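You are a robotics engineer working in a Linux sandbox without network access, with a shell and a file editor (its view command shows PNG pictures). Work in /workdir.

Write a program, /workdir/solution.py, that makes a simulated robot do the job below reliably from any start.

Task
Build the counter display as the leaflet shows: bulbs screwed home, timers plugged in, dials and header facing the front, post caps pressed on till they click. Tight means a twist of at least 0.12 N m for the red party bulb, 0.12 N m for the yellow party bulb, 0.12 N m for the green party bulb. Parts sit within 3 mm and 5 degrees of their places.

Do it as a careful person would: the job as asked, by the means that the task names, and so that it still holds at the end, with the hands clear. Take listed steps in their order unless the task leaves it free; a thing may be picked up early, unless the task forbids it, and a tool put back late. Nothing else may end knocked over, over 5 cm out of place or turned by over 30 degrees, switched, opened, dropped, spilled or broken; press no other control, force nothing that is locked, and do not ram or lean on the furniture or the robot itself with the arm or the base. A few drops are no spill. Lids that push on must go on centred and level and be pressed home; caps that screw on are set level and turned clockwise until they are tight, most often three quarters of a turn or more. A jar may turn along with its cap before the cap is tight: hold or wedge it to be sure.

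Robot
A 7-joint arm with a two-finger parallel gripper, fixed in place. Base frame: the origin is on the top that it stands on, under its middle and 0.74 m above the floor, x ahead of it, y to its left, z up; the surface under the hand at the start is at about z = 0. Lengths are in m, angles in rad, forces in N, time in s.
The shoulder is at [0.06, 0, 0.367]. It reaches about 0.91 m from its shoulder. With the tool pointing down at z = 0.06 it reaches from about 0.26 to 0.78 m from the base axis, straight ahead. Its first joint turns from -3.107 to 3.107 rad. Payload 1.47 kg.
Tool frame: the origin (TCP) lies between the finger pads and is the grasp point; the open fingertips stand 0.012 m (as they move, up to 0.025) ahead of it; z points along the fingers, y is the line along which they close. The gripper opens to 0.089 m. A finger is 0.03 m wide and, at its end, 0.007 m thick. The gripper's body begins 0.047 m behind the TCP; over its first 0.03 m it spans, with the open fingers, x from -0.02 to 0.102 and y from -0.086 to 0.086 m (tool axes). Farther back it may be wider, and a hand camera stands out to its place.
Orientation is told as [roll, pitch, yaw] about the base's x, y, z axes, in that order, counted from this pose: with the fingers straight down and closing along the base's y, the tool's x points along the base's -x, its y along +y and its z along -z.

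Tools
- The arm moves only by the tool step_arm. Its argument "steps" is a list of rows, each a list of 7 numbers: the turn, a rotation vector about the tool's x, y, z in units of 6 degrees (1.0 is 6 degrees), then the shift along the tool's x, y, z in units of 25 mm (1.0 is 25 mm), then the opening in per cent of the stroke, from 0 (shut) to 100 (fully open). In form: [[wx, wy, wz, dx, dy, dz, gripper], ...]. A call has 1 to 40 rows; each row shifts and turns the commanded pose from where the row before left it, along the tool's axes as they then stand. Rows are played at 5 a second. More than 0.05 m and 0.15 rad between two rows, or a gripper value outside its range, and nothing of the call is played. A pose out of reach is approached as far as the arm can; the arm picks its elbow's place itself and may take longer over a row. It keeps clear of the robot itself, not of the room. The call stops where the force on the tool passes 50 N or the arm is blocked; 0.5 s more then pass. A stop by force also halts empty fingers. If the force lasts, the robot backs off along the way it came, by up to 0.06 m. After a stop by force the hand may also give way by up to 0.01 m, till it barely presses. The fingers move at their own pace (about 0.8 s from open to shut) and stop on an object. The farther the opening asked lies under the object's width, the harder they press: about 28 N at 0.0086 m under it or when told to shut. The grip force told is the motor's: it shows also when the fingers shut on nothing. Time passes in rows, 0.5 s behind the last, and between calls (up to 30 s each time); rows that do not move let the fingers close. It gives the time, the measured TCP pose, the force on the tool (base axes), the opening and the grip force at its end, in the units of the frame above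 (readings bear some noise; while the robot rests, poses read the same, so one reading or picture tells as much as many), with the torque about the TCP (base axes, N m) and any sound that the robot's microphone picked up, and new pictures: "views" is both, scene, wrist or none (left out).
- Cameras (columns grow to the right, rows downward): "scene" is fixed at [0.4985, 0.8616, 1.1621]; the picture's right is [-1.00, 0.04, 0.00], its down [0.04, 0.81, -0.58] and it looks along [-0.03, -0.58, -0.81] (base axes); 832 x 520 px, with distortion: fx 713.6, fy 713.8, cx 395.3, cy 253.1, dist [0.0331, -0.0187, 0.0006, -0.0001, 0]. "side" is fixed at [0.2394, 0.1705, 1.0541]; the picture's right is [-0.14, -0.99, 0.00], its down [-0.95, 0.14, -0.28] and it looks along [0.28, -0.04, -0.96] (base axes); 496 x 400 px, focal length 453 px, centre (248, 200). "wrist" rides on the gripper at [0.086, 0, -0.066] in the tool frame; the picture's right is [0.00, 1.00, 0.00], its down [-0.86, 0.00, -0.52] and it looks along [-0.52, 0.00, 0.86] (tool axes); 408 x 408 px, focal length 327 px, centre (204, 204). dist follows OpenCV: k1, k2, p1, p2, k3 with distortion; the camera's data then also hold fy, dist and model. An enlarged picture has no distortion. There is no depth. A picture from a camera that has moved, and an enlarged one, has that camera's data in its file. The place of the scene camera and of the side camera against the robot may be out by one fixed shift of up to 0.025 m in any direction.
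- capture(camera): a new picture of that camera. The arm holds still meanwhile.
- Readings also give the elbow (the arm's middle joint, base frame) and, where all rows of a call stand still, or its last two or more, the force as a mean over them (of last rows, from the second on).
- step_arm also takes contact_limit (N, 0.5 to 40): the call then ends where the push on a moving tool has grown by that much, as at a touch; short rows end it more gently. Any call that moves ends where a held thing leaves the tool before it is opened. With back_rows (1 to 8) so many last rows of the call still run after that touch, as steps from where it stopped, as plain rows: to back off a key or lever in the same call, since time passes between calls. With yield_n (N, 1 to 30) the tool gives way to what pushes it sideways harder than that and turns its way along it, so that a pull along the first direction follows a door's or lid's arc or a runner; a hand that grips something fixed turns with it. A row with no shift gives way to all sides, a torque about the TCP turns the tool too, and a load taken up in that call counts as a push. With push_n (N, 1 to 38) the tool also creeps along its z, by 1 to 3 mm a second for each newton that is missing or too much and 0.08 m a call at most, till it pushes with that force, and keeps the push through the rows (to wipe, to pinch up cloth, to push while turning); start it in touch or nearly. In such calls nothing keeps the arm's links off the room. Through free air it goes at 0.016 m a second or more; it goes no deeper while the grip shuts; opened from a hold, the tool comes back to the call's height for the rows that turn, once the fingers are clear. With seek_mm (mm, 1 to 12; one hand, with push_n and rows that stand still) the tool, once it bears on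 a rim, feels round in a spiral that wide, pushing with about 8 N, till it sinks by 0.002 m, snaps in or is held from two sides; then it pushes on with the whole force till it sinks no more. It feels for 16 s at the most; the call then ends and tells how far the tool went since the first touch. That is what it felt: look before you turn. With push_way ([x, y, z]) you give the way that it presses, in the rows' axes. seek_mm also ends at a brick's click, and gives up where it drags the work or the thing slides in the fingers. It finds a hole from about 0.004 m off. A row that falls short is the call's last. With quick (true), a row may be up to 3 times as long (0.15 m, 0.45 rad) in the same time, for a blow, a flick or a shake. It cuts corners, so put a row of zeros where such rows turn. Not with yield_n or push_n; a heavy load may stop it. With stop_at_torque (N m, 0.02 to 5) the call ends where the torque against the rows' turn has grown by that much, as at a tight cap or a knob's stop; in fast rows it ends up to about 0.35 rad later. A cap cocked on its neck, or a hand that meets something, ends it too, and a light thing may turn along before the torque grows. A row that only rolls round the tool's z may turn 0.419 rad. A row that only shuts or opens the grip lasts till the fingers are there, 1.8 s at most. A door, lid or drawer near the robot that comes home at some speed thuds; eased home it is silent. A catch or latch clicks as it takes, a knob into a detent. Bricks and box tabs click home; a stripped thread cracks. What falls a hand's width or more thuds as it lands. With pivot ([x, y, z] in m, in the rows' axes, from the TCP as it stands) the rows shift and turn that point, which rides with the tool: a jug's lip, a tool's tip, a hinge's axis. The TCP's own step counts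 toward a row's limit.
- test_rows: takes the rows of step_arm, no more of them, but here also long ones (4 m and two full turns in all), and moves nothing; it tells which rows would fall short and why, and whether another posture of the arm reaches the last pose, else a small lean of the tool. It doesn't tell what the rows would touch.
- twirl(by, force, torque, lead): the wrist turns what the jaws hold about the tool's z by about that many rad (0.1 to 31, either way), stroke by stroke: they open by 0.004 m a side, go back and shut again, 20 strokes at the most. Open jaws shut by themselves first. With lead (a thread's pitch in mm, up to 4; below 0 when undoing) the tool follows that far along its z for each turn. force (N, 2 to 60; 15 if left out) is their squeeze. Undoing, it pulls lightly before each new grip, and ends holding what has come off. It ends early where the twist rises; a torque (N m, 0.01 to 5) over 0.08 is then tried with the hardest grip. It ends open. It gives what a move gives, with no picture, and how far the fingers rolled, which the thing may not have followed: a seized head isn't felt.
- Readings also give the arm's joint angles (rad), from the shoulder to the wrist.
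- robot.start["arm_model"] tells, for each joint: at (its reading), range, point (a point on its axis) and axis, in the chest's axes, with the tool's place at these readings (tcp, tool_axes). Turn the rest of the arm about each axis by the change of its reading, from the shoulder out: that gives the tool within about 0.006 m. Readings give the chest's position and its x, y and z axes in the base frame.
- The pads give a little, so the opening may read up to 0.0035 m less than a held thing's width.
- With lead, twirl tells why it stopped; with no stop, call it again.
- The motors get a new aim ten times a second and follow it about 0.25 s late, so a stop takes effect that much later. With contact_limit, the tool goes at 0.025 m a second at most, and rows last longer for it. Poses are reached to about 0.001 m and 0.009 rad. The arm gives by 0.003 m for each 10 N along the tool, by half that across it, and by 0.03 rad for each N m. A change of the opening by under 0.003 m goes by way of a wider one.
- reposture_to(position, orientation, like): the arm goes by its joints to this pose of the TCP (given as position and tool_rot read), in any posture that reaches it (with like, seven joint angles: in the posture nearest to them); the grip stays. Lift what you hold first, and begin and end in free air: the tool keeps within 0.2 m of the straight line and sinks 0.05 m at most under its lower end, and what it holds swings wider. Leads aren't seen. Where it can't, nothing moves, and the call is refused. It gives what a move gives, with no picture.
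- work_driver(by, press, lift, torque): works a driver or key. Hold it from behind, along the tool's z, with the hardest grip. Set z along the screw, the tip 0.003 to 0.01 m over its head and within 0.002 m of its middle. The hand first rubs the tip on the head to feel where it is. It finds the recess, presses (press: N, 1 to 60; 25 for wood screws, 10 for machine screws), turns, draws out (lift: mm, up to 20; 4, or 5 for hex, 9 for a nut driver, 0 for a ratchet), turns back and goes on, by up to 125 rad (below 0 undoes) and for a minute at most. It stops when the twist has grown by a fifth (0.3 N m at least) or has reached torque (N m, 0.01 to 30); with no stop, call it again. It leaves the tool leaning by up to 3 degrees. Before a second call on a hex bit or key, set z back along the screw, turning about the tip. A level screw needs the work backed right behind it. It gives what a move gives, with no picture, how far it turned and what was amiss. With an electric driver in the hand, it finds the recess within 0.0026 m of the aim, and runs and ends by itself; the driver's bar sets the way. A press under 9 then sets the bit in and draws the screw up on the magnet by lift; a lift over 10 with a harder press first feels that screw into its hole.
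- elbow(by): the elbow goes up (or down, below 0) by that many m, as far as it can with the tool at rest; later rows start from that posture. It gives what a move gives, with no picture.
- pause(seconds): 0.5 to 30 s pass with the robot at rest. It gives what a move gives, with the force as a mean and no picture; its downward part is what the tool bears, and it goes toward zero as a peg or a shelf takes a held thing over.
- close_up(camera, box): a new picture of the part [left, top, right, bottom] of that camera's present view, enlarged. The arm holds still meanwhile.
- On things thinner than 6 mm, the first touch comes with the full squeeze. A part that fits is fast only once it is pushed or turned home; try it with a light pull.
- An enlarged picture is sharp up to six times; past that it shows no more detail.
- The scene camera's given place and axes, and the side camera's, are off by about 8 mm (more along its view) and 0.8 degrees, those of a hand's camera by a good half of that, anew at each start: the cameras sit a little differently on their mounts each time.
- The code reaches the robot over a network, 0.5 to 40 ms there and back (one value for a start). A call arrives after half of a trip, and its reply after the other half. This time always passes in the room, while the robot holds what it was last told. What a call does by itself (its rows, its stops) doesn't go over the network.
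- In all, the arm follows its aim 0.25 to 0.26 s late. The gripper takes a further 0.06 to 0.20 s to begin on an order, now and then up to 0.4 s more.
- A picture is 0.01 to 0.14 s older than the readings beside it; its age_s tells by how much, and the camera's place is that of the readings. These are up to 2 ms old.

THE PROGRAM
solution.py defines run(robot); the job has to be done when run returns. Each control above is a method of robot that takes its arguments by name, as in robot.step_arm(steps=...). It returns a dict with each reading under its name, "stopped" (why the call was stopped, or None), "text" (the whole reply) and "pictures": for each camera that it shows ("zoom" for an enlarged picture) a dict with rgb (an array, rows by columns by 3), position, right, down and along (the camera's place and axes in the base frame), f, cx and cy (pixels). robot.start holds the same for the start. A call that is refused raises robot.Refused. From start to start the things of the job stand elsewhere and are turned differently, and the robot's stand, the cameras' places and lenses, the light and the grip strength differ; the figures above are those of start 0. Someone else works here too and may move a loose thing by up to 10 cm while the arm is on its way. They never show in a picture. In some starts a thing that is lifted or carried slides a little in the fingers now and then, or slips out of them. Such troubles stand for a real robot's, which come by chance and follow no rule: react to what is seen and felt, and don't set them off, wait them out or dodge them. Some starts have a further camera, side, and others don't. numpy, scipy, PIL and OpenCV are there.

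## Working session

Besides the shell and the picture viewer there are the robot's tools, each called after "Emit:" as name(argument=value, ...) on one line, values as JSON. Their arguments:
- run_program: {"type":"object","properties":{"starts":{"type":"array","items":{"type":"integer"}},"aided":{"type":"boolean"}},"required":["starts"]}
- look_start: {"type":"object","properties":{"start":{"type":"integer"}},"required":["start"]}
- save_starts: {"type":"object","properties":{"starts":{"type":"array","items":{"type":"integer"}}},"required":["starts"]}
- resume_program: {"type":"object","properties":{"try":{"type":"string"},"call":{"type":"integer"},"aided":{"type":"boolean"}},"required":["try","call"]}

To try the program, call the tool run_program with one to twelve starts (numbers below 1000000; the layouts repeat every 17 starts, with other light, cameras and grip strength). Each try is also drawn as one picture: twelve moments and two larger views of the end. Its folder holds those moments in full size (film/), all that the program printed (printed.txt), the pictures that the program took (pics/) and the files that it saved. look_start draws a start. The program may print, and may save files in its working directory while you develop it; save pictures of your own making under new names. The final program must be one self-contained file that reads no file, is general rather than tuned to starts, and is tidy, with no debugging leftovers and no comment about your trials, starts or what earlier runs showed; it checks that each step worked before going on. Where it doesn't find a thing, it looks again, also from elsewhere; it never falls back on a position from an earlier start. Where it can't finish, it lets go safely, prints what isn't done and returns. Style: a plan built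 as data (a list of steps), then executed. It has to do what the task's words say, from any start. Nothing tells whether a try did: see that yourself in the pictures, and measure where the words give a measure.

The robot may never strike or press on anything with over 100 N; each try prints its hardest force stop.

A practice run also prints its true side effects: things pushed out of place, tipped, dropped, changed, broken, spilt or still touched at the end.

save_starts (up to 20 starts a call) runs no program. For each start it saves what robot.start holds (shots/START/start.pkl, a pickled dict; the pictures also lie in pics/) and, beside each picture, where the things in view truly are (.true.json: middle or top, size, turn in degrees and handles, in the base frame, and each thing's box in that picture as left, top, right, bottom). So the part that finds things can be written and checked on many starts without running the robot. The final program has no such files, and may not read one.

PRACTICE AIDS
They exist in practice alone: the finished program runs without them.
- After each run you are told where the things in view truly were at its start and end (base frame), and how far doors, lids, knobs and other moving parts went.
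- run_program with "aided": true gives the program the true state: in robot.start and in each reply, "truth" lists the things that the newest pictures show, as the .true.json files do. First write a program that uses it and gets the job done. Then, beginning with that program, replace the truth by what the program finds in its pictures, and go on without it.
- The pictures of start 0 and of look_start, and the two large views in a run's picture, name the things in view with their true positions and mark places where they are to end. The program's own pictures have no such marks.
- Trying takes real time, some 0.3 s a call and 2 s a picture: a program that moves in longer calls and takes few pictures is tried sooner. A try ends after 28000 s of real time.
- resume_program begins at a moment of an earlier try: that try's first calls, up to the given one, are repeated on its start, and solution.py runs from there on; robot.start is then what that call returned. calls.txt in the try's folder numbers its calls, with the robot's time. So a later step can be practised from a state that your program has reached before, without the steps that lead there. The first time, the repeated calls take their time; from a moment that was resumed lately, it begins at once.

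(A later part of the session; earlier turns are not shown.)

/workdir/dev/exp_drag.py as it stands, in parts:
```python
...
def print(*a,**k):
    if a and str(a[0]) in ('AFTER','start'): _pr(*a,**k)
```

Emit:
run_program(starts=[341,343,344,347,348,349,350,352,354,356])

```text
start 341: the program ran to its end; ended at 720 s after 457 calls; force stops 0; side effects: none; picture: runs/071_start341/film.png
truly, at the start (base frame, m): grooved post middle [0.694, 0.289, 0.098], turned -135.0 degrees; grooved post middle [0.764, 0.218, 0.098], turned -135.0 degrees; header board middle [0.786, 0.296, 0.074], turned -45.0 degrees; red price ticket middle [0.697, 0.172, 0.027], turned -135.0 degrees; yellow price ticket middle [0.747, 0.123, 0.027], turned -135.0 degrees; green price ticket middle [0.648, 0.222, 0.027], turned -135.0 degrees; post cap middle [0.63, 0.331, 0.018], turned -135.0 degrees; post cap middle [0.583, 0.262, 0.018], turned -3.0 degrees; red party bulb middle [0.378, -0.227, 0.048], turned -43.0 degrees; yellow party bulb middle [0.255, -0.079, 0.048], turned -135.0 degrees; green party bulb middle [0.319, -0.142, 0.048], turned -135.0 degrees; dial timer middle [0.199, -0.185, 0.04], turned -135.0 degrees; dial timer middle [0.291, -0.277, 0.04], turned -135.0 degrees; display plinth middle [0.443, 0.081, 0.04], turned -135.0 degrees; display kit board middle [0.492, 0.031, 0.019], turned -135.0 degrees
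truly, at the end (base frame, m): grooved post middle [0.573, 0.119, 0.124], turned -135.0 degrees; grooved post middle [0.403, -0.051, 0.124], turned 45.0 degrees; header board middle [0.488, 0.034, 0.135], turned -135.0 degrees; red price ticket middle [0.445, 0.179, 0.053], turned -135.0 degrees; yellow price ticket middle [0.394, 0.127, 0.053], turned -135.0 degrees; green price ticket middle [0.344, 0.077, 0.053], turned -135.0 degrees; post cap middle [0.573, 0.119, 0.212], turned -135.0 degrees; post cap middle [0.403, -0.051, 0.212], turned -45.0 degrees; red party bulb middle [0.496, 0.128, 0.083], turned 18.0 degrees; yellow party bulb middle [0.445, 0.077, 0.083], turned -102.0 degrees; green party bulb middle [0.394, 0.026, 0.083], turned -103.0 degrees; dial timer middle [0.321, -0.008, 0.066], turned -135.0 degrees; dial timer middle [0.531, 0.202, 0.066], turned -135.0 degrees; display plinth middle [0.441, 0.081, 0.04], turned -135.0 degrees; display kit board middle [0.492, 0.031, 0.019], turned -135.0 degrees; display leaflet middle [0.683, -0.16, 0.133], turned -135.0 degrees
The display is built.

start 343: the program ran to its end; ended at 767 s after 479 calls; force stops 0; side effects: none; picture: runs/071_start343/film.png
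truly, at the start (base frame, m): grooved post middle [0.286, 0.645, 0.098], turned -90.0 degrees; grooved post middle [0.386, 0.645, 0.098], turned -90.0 degrees; header board middle [0.346, 0.715, 0.074], turned 0.0 degrees; red price ticket middle [0.371, 0.565, 0.027], turned -90.0 degrees; yellow price ticket middle [0.441, 0.565, 0.027], turned -90.0 degrees; green price ticket middle [0.301, 0.565, 0.027], turned -90.0 degrees; post cap middle [0.211, 0.63, 0.018], turned -90.0 degrees; post cap middle [0.211, 0.56, 0.018], turned -90.0 degrees; red party bulb middle [0.436, 0.068, 0.048], turned 159.0 degrees; yellow party bulb middle [0.236, 0.08, 0.048], turned -89.0 degrees; green party bulb middle [0.326, 0.075, 0.048], turned -90.0 degrees; dial timer middle [0.254, 0.032, 0.035], turned 126.0 degrees; dial timer middle [0.398, -0.031, 0.04], turned 12.0 degrees; display plinth middle [0.256, 0.32, 0.04], turned -90.0 degrees; display kit board middle [0.326, 0.32, 0.019], turned -90.0 degrees; display leaflet middle [0.596, 0.32, 0.133], turned -90.0 degrees
truly, at the end (base frame, m): grooved post middle [0.321, 0.44, 0.124], turned -90.0 degrees; grooved post middle [0.321, 0.2, 0.124], turned 90.0 degrees; header board middle [0.321, 0.32, 0.135], turned -90.0 degrees; red price ticket middle [0.189, 0.392, 0.053], turned -90.0 degrees; yellow price ticket middle [0.189, 0.32, 0.053], turned -90.0 degrees; green price ticket middle [0.189, 0.248, 0.053], turned -90.0 degrees; post cap middle [0.321, 0.2, 0.212], turned -180.0 degrees; post cap middle [0.321, 0.44, 0.212], turned -90.0 degrees; red party bulb middle [0.26, 0.392, 0.083], turned -139.0 degrees; yellow party bulb middle [0.26, 0.32, 0.083], turned -87.0 degrees; green party bulb middle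 [0.26, 0.248, 0.083], turned -56.0 degrees; dial timer middle [0.233, 0.173, 0.067], turned -90.0 degrees; dial timer middle [0.233, 0.469, 0.066], turned -90.0 degrees; display plinth middle [0.255, 0.32, 0.04], turned -90.0 degrees; display kit board middle [0.326, 0.32, 0.019], turned -90.0 degrees
The display is built.

start 344: the program ran to its end; ended at 766 s after 479 calls; force stops 0; side effects: none; picture: runs/071_start344/film.png
truly, at the start (base frame, m): grooved post middle [0.286, 0.445, 0.098], turned -90.0 degrees; grooved post middle [0.386, 0.445, 0.098], turned -90.0 degrees; header board middle [0.346, 0.515, 0.074], turned 0.0 degrees; red price ticket middle [0.371, 0.365, 0.027], turned -90.0 degrees; yellow price ticket middle [0.441, 0.365, 0.027], turned -90.0 degrees; green price ticket middle [0.301, 0.365, 0.027], turned -90.0 degrees; post cap middle [0.218, 0.443, 0.018], turned 75.0 degrees; post cap middle [0.22, 0.342, 0.018], turned -111.0 degrees; red party bulb middle [0.416, -0.125, 0.048], turned -90.0 degrees; yellow party bulb middle [0.236, -0.125, 0.048], turned -90.0 degrees; green party bulb middle [0.326, -0.125, 0.048], turned -90.0 degrees; dial timer middle [0.271, -0.24, 0.04], turned -90.0 degrees; dial timer middle [0.39, -0.213, 0.036], turned 171.0 degrees; display leaflet middle [0.597, 0.118, 0.133], turned -90.0 degrees; display kit board middle [0.326, 0.12, 0.019], turned -90.0 degrees; display plinth middle [0.256, 0.12, 0.04], turned -90.0 degrees
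truly, at the end (base frame, m): grooved post middle [0.322, 0.24, 0.124], turned -90.0 degrees; grooved post middle [0.321, 0.0, 0.124], turned 90.0 degrees; header board middle [0.322, 0.12, 0.135], turned -90.0 degrees; red price ticket middle [0.19, 0.192, 0.053], turned -90.0 degrees; yellow price ticket middle [0.189, 0.12, 0.053], turned -90.0 degrees; green price ticket middle [0.189, 0.048, 0.053], turned -90.0 degrees; post cap middle [0.322, 0.24, 0.212], turned 0.0 degrees; post cap middle [0.321, 0.0, 0.212], turned 179.0 degrees; red party bulb middle [0.261, 0.192, 0.083], turned -30.0 degrees; yellow party bulb middle [0.26, 0.12, 0.083], turned -26.0 degrees; green party bulb middle [0.26, 0.048, 0.083], turned -74.0 degrees; dial timer middle [0.234, 0.269, 0.066], turned -90.0 degrees; dial timer middle [0.233, -0.028, 0.066], turned -90.0 degrees; display plinth middle [0.255, 0.12, 0.04], turned -90.0 degrees; display kit board middle [0.326, 0.12, 0.019], turned -90.0 degrees; display leaflet middle [0.597, 0.118, 0.133], turned -90.0 degrees
press on the left cap: the fingers did not close on the part
The display is built.

start 347: the program ran to its end; ended at 1006 s after 648 calls; force stops 0; side effects: none; picture: runs/071_start347/film.png
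truly, at the start (base frame, m): grooved post middle [0.286, 0.145, 0.098], turned -90.0 degrees; grooved post middle [0.386, 0.145, 0.098], turned -90.0 degrees; header board middle [0.346, 0.215, 0.074], turned 0.0 degrees; red price ticket middle [0.371, 0.065, 0.027], turned -90.0 degrees; yellow price ticket middle [0.441, 0.065, 0.027], turned -90.0 degrees; green price ticket middle [0.301, 0.065, 0.027], turned -90.0 degrees; post cap middle [0.211, 0.13, 0.018], turned -90.0 degrees; post cap middle [0.211, 0.06, 0.018], turned -90.0 degrees; red party bulb middle [0.416, -0.425, 0.048], turned -90.0 degrees; yellow party bulb middle [0.254, -0.442, 0.048], turned -141.0 degrees; green party bulb middle [0.326, -0.425, 0.048], turned -90.0 degrees; dial timer middle [0.271, -0.54, 0.04], turned -90.0 degrees; dial timer middle [0.401, -0.54, 0.04], turned -90.0 degrees; display leaflet middle [0.596, -0.18, 0.133], turned -90.0 degrees; display kit board middle [0.326, -0.18, 0.019], turned -90.0 degrees; display plinth middle [0.256, -0.18, 0.04], turned -90.0 degrees
truly, at the end (base frame, m): grooved post middle [0.321, -0.299, 0.124], turned 90.0 degrees; grooved post middle [0.322, -0.059, 0.124], turned -90.0 degrees; header board middle [0.321, -0.179, 0.135], turned -90.0 degrees; red price ticket middle [0.189, -0.106, 0.053], turned -90.0 degrees; yellow price ticket middle [0.19, -0.179, 0.053], turned -90.0 degrees; green price ticket middle [0.189, -0.25, 0.053], turned -90.0 degrees; post cap middle [0.322, -0.059, 0.212], turned -90.0 degrees; post cap middle [0.321, -0.3, 0.212], turned -179.0 degrees; red party bulb middle [0.26, -0.107, 0.083], turned -29.0 degrees; yellow party bulb middle [0.26, -0.179, 0.083], turned -117.0 degrees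; green party bulb middle [0.26, -0.251, 0.083], turned -100.0 degrees; dial timer middle [0.233, -0.328, 0.066], turned -90.0 degrees; dial timer middle [0.234, -0.03, 0.066], turned -90.0 degrees; display plinth middle [0.255, -0.179, 0.04], turned -90.0 degrees; display kit board middle [0.326, -0.18, 0.019], turned -90.0 degrees
plug in the left timer: the part has left the fingers
plug in the left timer: the fingers did not close on the part
plug in the left timer: the fingers did not close on the part
plug in the left timer: the fingers did not close on the part
plug in the left timer: the fingers did not close on the part
plug in the left timer: the fingers did not close on the part
plug in the left timer: the fingers did not close on the part
plug in the left timer: the fingers did not close on the part
plug in the left timer: the fingers did not close on the part
plug in the left timer: the fingers did not close on the part
plug in the left timer: the part has left the fingers
stand up the right post: the part has left the fingers
press on the right cap: the hand met something on its way to the part
The display is built.

start 348: the program ran to its end; ended at 941 s after 596 calls; force stops 0; side effects: none; picture: runs/071_start348/film.png
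truly, at the start (base frame, m): grooved post middle [0.694, 0.289, 0.098], turned -135.0 degrees; grooved post middle [0.764, 0.218, 0.098], turned -135.0 degrees; header board middle [0.786, 0.296, 0.074], turned -45.0 degrees; red price ticket middle [0.697, 0.172, 0.027], turned -135.0 degrees; yellow price ticket middle [0.747, 0.123, 0.027], turned -135.0 degrees; green price ticket middle [0.648, 0.222, 0.027], turned -135.0 degrees; post cap middle [0.63, 0.331, 0.018], turned -135.0 degrees; post cap middle [0.581, 0.282, 0.018], turned -135.0 degrees; red party bulb middle [0.407, -0.209, 0.048], turned -111.0 degrees; yellow party bulb middle [0.277, -0.079, 0.048], turned 17.0 degrees; green party bulb middle [0.319, -0.142, 0.048], turned -135.0 degrees; dial timer middle [0.196, -0.193, 0.038], turned -50.0 degrees; dial timer middle [0.291, -0.277, 0.04], turned -135.0 degrees; display plinth middle [0.443, 0.081, 0.04], turned -135.0 degrees; display kit board middle [0.492, 0.031, 0.019], turned -135.0 degrees; display leaflet middle [0.683, -0.16, 0.133], turned -135.0 degrees
truly, at the end (base frame, m): grooved post middle [0.573, 0.119, 0.124], turned -135.0 degrees; grooved post middle [0.404, -0.05, 0.124], turned 45.0 degrees; header board middle [0.489, 0.034, 0.135], turned -135.0 degrees; red price ticket middle [0.447, 0.179, 0.053], turned -135.0 degrees; yellow price ticket middle [0.395, 0.127, 0.053], turned -135.0 degrees; green price ticket middle [0.345, 0.077, 0.053], turned -135.0 degrees; post cap middle [0.573, 0.119, 0.212], turned -45.0 degrees; post cap middle [0.404, -0.05, 0.212], turned -135.0 degrees; red party bulb middle [0.496, 0.128, 0.083], turned -44.0 degrees; yellow party bulb middle [0.445, 0.077, 0.083], turned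 46.0 degrees; green party bulb middle [0.395, 0.027, 0.083], turned -103.0 degrees; dial timer middle [0.322, -0.008, 0.066], turned -135.0 degrees; dial timer middle [0.532, 0.202, 0.066], turned -135.0 degrees; display plinth middle [0.442, 0.081, 0.04], turned -135.0 degrees; display kit board middle [0.492, 0.031, 0.019], turned -135.0 degrees
plug in the right timer: it does not sit in its place
plug in the right timer: it does not sit in its place
The display is built.

start 349: the program ran to its end; ended at 731 s after 451 calls; force stops 0; side effects: none; picture: runs/071_start349/film.png
truly, at the start (base frame, m): grooved post middle [0.694, 0.289, 0.098], turned -135.0 degrees; grooved post middle [0.764, 0.218, 0.098], turned -135.0 degrees; header board middle [0.786, 0.296, 0.074], turned -45.0 degrees; red price ticket middle [0.697, 0.173, 0.027], turned -135.0 degrees; yellow price ticket middle [0.747, 0.123, 0.027], turned -135.0 degrees; green price ticket middle [0.648, 0.222, 0.027], turned -135.0 degrees; post cap middle [0.63, 0.332, 0.018], turned -135.0 degrees; post cap middle [0.598, 0.274, 0.018], turned -139.0 degrees; red party bulb middle [0.383, -0.206, 0.048], turned -135.0 degrees; yellow party bulb middle [0.255, -0.078, 0.048], turned -135.0 degrees; green party bulb middle [0.319, -0.142, 0.048], turned -135.0 degrees; dial timer middle [0.199, -0.185, 0.04], turned -135.0 degrees; dial timer middle [0.291, -0.276, 0.04], turned -135.0 degrees; display leaflet middle [0.683, -0.16, 0.133], turned -135.0 degrees; display kit board middle [0.492, 0.031, 0.019], turned -135.0 degrees; display plinth middle [0.443, 0.081, 0.04], turned -135.0 degrees
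truly, at the end (base frame, m): grooved post middle [0.574, 0.119, 0.124], turned -135.0 degrees; grooved post middle [0.404, -0.051, 0.124], turned 45.0 degrees; header board middle [0.489, 0.035, 0.135], turned -135.0 degrees; red price ticket middle [0.446, 0.178, 0.053], turned -135.0 degrees; yellow price ticket middle [0.395, 0.127, 0.053], turned -135.0 degrees; green price ticket middle [0.344, 0.076, 0.053], turned -136.0 degrees; post cap middle [0.404, -0.051, 0.212], turned -135.0 degrees; post cap middle [0.574, 0.119, 0.212], turned 135.0 degrees; red party bulb middle [0.497, 0.128, 0.083], turned -73.0 degrees; yellow party bulb middle [0.446, 0.077, 0.083], turned -103.0 degrees; green party bulb middle [0.395, 0.026, 0.083], turned -103.0 degrees; dial timer middle [0.322, -0.008, 0.066], turned -135.0 degrees; dial timer middle [0.532, 0.202, 0.066], turned -135.0 degrees; display plinth middle [0.442, 0.081, 0.04], turned -135.0 degrees; display kit board middle [0.492, 0.031, 0.019], turned -135.0 degrees; display leaflet middle [0.683, -0.16, 0.133], turned -135.0 degrees
The display is built.

start 350: the program ran to its end; ended at 699 s after 447 calls; force stops 0; side effects: none; picture: runs/071_start350/film.png
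truly, at the start (base frame, m): grooved post middle [0.658, 0.254, 0.098], turned -135.0 degrees; grooved post middle [0.729, 0.183, 0.098], turned -135.0 degrees; header board middle [0.75, 0.261, 0.074], turned -45.0 degrees; red price ticket middle [0.662, 0.137, 0.027], turned -135.0 degrees; yellow price ticket middle [0.711, 0.088, 0.027], turned -135.0 degrees; green price ticket middle [0.612, 0.187, 0.027], turned -135.0 degrees; post cap middle [0.595, 0.296, 0.018], turned -135.0 degrees; post cap middle [0.545, 0.247, 0.018], turned -135.0 degrees; red party bulb middle [0.365, -0.244, 0.048], turned 103.0 degrees; yellow party bulb middle [0.22, -0.114, 0.048], turned -135.0 degrees; green party bulb middle [0.284, -0.178, 0.048], turned -135.0 degrees; dial timer middle [0.163, -0.22, 0.04], turned -135.0 degrees; dial timer middle [0.267, -0.315, 0.04], turned -167.0 degrees; display plinth middle [0.407, 0.045, 0.04], turned -135.0 degrees; display kit board middle [0.457, -0.004, 0.019], turned -135.0 degrees; display leaflet middle [0.647, -0.195, 0.133], turned -135.0 degrees
truly, at the end (base frame, m): grooved post middle [0.537, 0.084, 0.124], turned -135.0 degrees; grooved post middle [0.368, -0.086, 0.124], turned 45.0 degrees; header board middle [0.453, 0.0, 0.135], turned -135.0 degrees; red price ticket middle [0.41, 0.144, 0.053], turned -135.0 degrees; yellow price ticket middle [0.359, 0.092, 0.053], turned -135.0 degrees; green price ticket middle [0.308, 0.041, 0.053], turned -135.0 degrees; post cap middle [0.537, 0.084, 0.212], turned -134.0 degrees; post cap middle [0.368, -0.086, 0.212], turned 135.0 degrees; red party bulb middle [0.46, 0.093, 0.083], turned 153.0 degrees; yellow party bulb middle [0.41, 0.042, 0.083], turned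 -101.0 degrees; green party bulb middle [0.359, -0.009, 0.083], turned -102.0 degrees; dial timer middle [0.287, -0.043, 0.066], turned -135.0 degrees; dial timer middle [0.495, 0.167, 0.067], turned -135.0 degrees; display plinth middle [0.406, 0.046, 0.04], turned -135.0 degrees; display kit board middle [0.457, -0.004, 0.019], turned -135.0 degrees; display leaflet middle [0.647, -0.195, 0.133], turned -135.0 degrees
The display is built.

start 352: the program ran to its end; ended at 795 s after 482 calls; force stops 0; side effects: none; picture: runs/071_start352/film.png
truly, at the start (base frame, m): grooved post middle [0.286, 0.645, 0.098], turned -90.0 degrees; grooved post middle [0.386, 0.645, 0.098], turned -90.0 degrees; header board middle [0.346, 0.715, 0.074], turned 0.0 degrees; red price ticket middle [0.371, 0.565, 0.027], turned -90.0 degrees; yellow price ticket middle [0.441, 0.565, 0.027], turned -90.0 degrees; green price ticket middle [0.301, 0.565, 0.027], turned -90.0 degrees; post cap middle [0.211, 0.63, 0.018], turned -90.0 degrees; post cap middle [0.211, 0.56, 0.018], turned -90.0 degrees; red party bulb middle [0.416, 0.075, 0.048], turned -90.0 degrees; yellow party bulb middle [0.236, 0.075, 0.048], turned -90.0 degrees; green party bulb middle [0.326, 0.075, 0.048], turned -90.0 degrees; dial timer middle [0.281, 0.001, 0.035], turned 117.0 degrees; dial timer middle [0.41, -0.028, 0.04], turned 103.0 degrees; display leaflet middle [0.596, 0.32, 0.133], turned -90.0 degrees; display kit board middle [0.326, 0.32, 0.019], turned -90.0 degrees; display plinth middle [0.256, 0.32, 0.04], turned -90.0 degrees
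truly, at the end (base frame, m): grooved post middle [0.321, 0.44, 0.124], turned -90.0 degrees; grooved post middle [0.322, 0.2, 0.124], turned 90.0 degrees; header board middle [0.321, 0.321, 0.135], turned -90.0 degrees; red price ticket middle [0.189, 0.392, 0.053], turned -90.0 degrees; yellow price ticket middle [0.189, 0.32, 0.053], turned -90.0 degrees; green price ticket middle [0.19, 0.247, 0.053], turned -89.0 degrees; post cap middle [0.322, 0.2, 0.212], turned -90.0 degrees; post cap middle [0.321, 0.44, 0.212], turned -90.0 degrees; red party bulb middle [0.26, 0.392, 0.083], turned -27.0 degrees; yellow party bulb middle [0.26, 0.32, 0.083], turned -57.0 degrees; green party bulb middle [0.26, 0.248, 0.083], turned -58.0 degrees; dial timer middle [0.234, 0.173, 0.066], turned -90.0 degrees; dial timer middle [0.233, 0.469, 0.066], turned -90.0 degrees; display plinth middle [0.255, 0.32, 0.04], turned -90.0 degrees; display kit board middle [0.326, 0.32, 0.019], turned -90.0 degrees
slot in the yellow ticket: it does not find its slot
The display is built.

start 354: the program ran to its end; ended at 730 s after 458 calls; force stops 0; side effects: none; picture: runs/071_start354/film.png
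truly, at the start (base frame, m): grooved post middle [0.286, 0.345, 0.098], turned -90.0 degrees; grooved post middle [0.386, 0.345, 0.098], turned -90.0 degrees; header board middle [0.346, 0.415, 0.074], turned 0.0 degrees; red price ticket middle [0.371, 0.265, 0.027], turned -90.0 degrees; yellow price ticket middle [0.441, 0.265, 0.027], turned -90.0 degrees; green price ticket middle [0.301, 0.265, 0.027], turned -90.0 degrees; post cap middle [0.231, 0.336, 0.018], turned -117.0 degrees; post cap middle [0.211, 0.26, 0.018], turned -90.0 degrees; red party bulb middle [0.432, -0.241, 0.048], turned 42.0 degrees; yellow party bulb middle [0.236, -0.225, 0.048], turned -90.0 degrees; green party bulb middle [0.312, -0.244, 0.048], turned 47.0 degrees; dial timer middle [0.271, -0.34, 0.04], turned -90.0 degrees; dial timer middle [0.401, -0.34, 0.04], turned -90.0 degrees; shipping label middle [0.243, 0.565, 0.075], turned -90.0 degrees; display leaflet middle [0.596, 0.02, 0.133], turned -90.0 degrees; label feeder middle [0.269, 0.565, 0.038], turned -90.0 degrees
truly, at the end (base frame, m): grooved post middle [0.319, 0.141, 0.124], turned -90.0 degrees; grooved post middle [0.32, -0.099, 0.124], turned 90.0 degrees; header board middle [0.319, 0.022, 0.135], turned -90.0 degrees; red price ticket middle [0.187, 0.093, 0.053], turned 90.0 degrees; yellow price ticket middle [0.187, 0.02, 0.053], turned -90.0 degrees; green price ticket middle [0.187, -0.051, 0.053], turned -90.0 degrees; post cap middle [0.319, 0.141, 0.212], turned -90.0 degrees; post cap middle [0.32, -0.099, 0.212], turned 179.0 degrees; red party bulb middle [0.258, 0.092, 0.083], turned 136.0 degrees; yellow party bulb middle [0.258, 0.02, 0.083], turned -29.0 degrees; green party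 bulb middle [0.259, -0.052, 0.083], turned 35.0 degrees; dial timer middle [0.232, -0.128, 0.066], turned -90.0 degrees; dial timer middle [0.231, 0.169, 0.066], turned -90.0 degrees; display plinth middle [0.253, 0.02, 0.04], turned -90.0 degrees; display kit board middle [0.326, 0.02, 0.019], turned -90.0 degrees
The display is built.

start 356: the program ran to its end; ended at 771 s after 506 calls; force stops 0; side effects: none; picture: runs/071_start356/film.png
truly, at the start (base frame, m): grooved post middle [0.694, 0.289, 0.098], turned -135.0 degrees; grooved post middle [0.764, 0.218, 0.098], turned -135.0 degrees; header board middle [0.786, 0.296, 0.074], turned -45.0 degrees; red price ticket middle [0.697, 0.172, 0.027], turned -135.0 degrees; yellow price ticket middle [0.747, 0.123, 0.027], turned -135.0 degrees; green price ticket middle [0.648, 0.222, 0.027], turned -135.0 degrees; post cap middle [0.654, 0.33, 0.018], turned -10.0 degrees; post cap middle [0.581, 0.282, 0.018], turned -135.0 degrees; red party bulb middle [0.383, -0.206, 0.048], turned -135.0 degrees; yellow party bulb middle [0.27, -0.062, 0.048], turned -60.0 degrees; green party bulb middle [0.319, -0.142, 0.048], turned -135.0 degrees; dial timer middle [0.199, -0.185, 0.04], turned -135.0 degrees; dial timer middle [0.306, -0.267, 0.04], turned -138.0 degrees; display plinth middle [0.443, 0.081, 0.04], turned -135.0 degrees
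truly, at the end (base frame, m): grooved post middle [0.574, 0.12, 0.124], turned -135.0 degrees; grooved post middle [0.404, -0.05, 0.124], turned 45.0 degrees; header board middle [0.49, 0.035, 0.135], turned -135.0 degrees; red price ticket middle [0.447, 0.179, 0.053], turned -135.0 degrees; yellow price ticket middle [0.395, 0.128, 0.053], turned -135.0 degrees; green price ticket middle [0.345, 0.077, 0.053], turned -135.0 degrees; post cap middle [0.404, -0.05, 0.212], turned -45.0 degrees; post cap middle [0.574, 0.12, 0.212], turned 135.0 degrees; red party bulb middle [0.497, 0.129, 0.083], turned -73.0 degrees; yellow party bulb middle [0.446, 0.078, 0.083], turned -47.0 degrees; green party bulb middle [0.395, 0.027, 0.083], turned -103.0 degrees; dial timer middle [0.323, -0.007, 0.066], turned -135.0 degrees; dial timer middle [0.532, 0.202, 0.066], turned -135.0 degrees; display plinth middle [0.442, 0.081, 0.04], turned -135.0 degrees; display kit board middle [0.492, 0.031, 0.019], turned -135.0 degrees
The display is built.
```

```bash
cd /workdir; python3 - <<'E'
import numpy as np,glob,cv2
D={341:((441,81,-135),[(573,119,124),(403,-51,124),(488,34,135),(445,179,53),(394,127,53),(344,77,53),(573,119,212),(403,-51,212),(496,128,83),(445,77,83),(394,26,83),(531,202,66),(321,-8,66)]),
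343:((255,320,-90),[(321,440,124),(321,200,124),(321,320,135),(189,392,53),(189,320,53),(189,248,53),(321,440,212),(321,200,212),(260,392,83),(260,320,83),(260,248,83),(233,469,66),(233,173,67)]),
344:((255,120,-90),[(322,240,124),(321,0,124),(322,120,135),(190,192,53),(189,120,53),(189,48,53),(322,240,212),(321,0,212),(261,192,83),(260,120,83),(260,48,83),(234,269,66),(233,-28,66)]),
347:((255,-179,-90),[(322,-59,124),(321,-299,124),(321,-179,135),(189,-106,53),(190,-179,53),(189,-250,53),(322,-59,212),(321,-300,212),(260,-107,83),(260,-179,83),(260,-251,83),(234,-30,66),(233,-328,66)]),
348:((442,81,-135),[(573,119,124),(404,-50,124),(489,34,135),(447,179,53),(395,127,53),(345,77,53),(573,119,212),(404,-50,212),(496,128,83),(445,77,83),(395,27,83),(532,202,66),(322,-8,66)]),
349:((442,81,-135),[(574,119,124),(404,-51,124),(489,35,135),(446,178,53),(395,127,53),(344,76,53),(574,119,212),(404,-51,212),(497,128,83),(446,77,83),(395,26,83),(532,202,66),(322,-8,66)]),
350:((406,46,-135),[(537,84,124),(368,-86,124),(453,0,135),(410,144,53),(359,92,53),(308,41,53),(537,84,212),(368,-86,212),(460,93,83),(410,42,83),(359,-9,83),(495,167,67),(287,-43,66)]),
352:((255,320,-90),[(321,440,124),(322,200,124),(321,321,135),(189,392,53),(189,320,53),(190,247,53),(321,440,212),(322,200,212),(260,392,83),(260,320,83),(260,248,83),(233,469,66),(234,173,66)]),
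354:((253,20,-90),[(319,141,124),(320,-99,124),(319,22,135),(187,93,53),(187,20,53),(187,-51,53),(319,141,212),(320,-99,212),(258,92,83),(258,20,83),(259,-52,83),(231,169,66),(232,-128,66)]),
356:((442,81,-135),[(574,120,124),(404,-50,124),(490,35,135),(447,179,53),(395,128,53),(345,77,53),(574,120,212),(404,-50,212),(497,129,83),(446,78,83),(395,27,83),(532,202,66),(323,-7,66)])}
G=np.array([(-120,66,124),(120,66,124),(0,66,135),(-72,-66,53),(0,-66,53),(72,-66,53),(-120,66,212),(120,66,212),(-72,5,83),(0,5,83),(72,5,83),(-148,-22,66),(148,-22,66)])
T=[]
for s,((x,y,a),P) in D.items():
    a=np.radians(a);R=np.array([[np.cos(a),-np.sin(a),0],[np.sin(a),np.cos(a),0],[0,0,1]])
    print(s,'worst %.1f mm'%np.linalg.norm((np.array(P)-(x,y,0))@R-G,axis=1).max(),end='; ')
    fs=sorted(glob.glob('runs/071_start%d/film/*.png'%s));im=np.hstack([cv2.resize(cv2.imread(f),(416,260)) for f in (fs[0],fs[-1])]);cv2.putText(im,str(s),(4,22),0,.7,(0,255,255),2);T.append(im)
cv2.imwrite('/tmp/e.png',np.vstack([np.hstack(T[i:i+2]) for i in range(0,10,2)]))
E
echo; md5sum solution.py runs/071_start356/solution.py; grep -n -E 'print\(|open\(|pickle|truth' solution.py
```

```text
341 worst 1.2 mm; 343 worst 1.4 mm; 344 worst 1.4 mm; 347 worst 1.4 mm; 348 worst 1.2 mm; 349 worst 1.2 mm; 350 worst 1.3 mm; 352 worst 1.4 mm; 354 worst 2.0 mm; 356 worst 1.6 mm; 
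20b81a02ef2d9dca441123f2c266e57e  solution.py
20b81a02ef2d9dca441123f2c266e57e  runs/071_start356/solution.py
1982:                print(f'{step.title}: {trouble}')
2551:            print(f'Stopped: {trouble}')
2553:    print('Not done: ' + '; '.join(left) if left else 'The display is built.')
```

View /tmp/e.png

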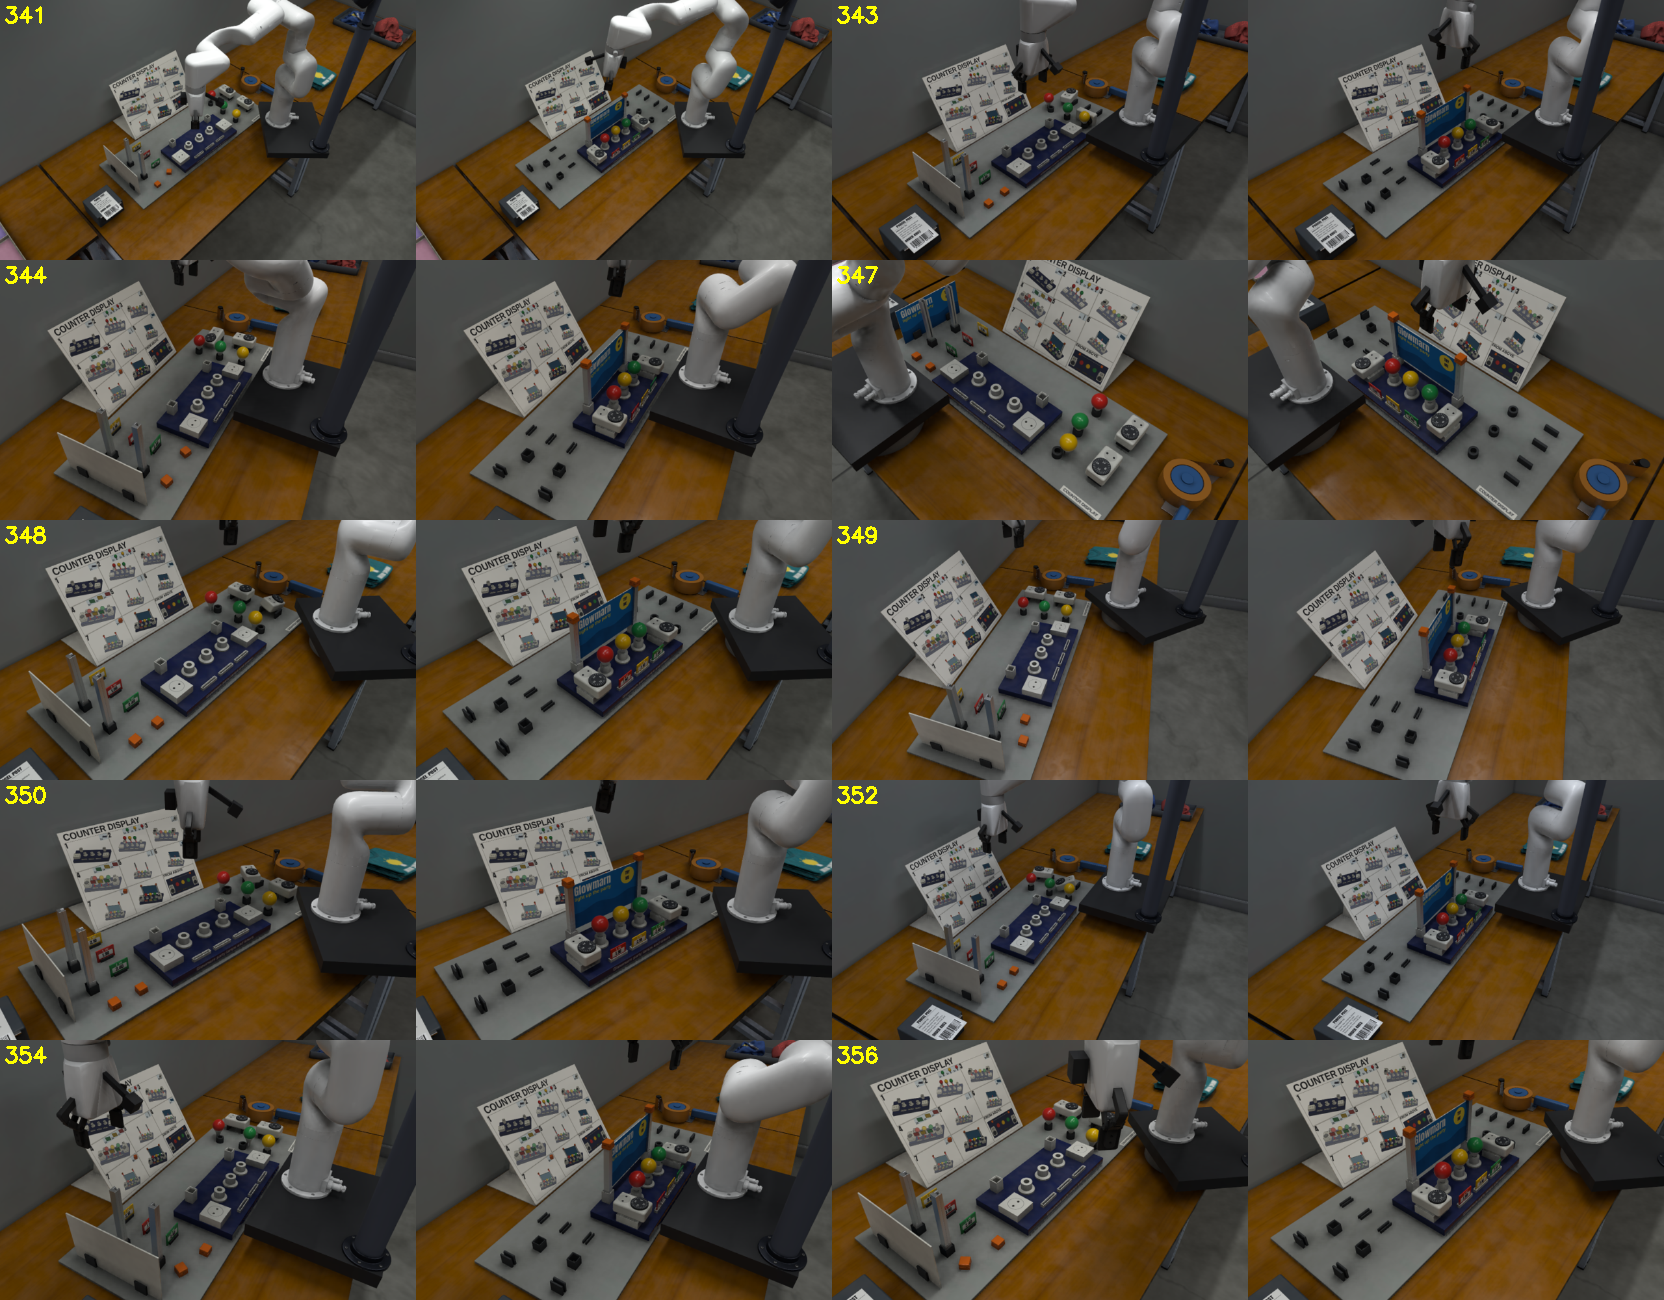

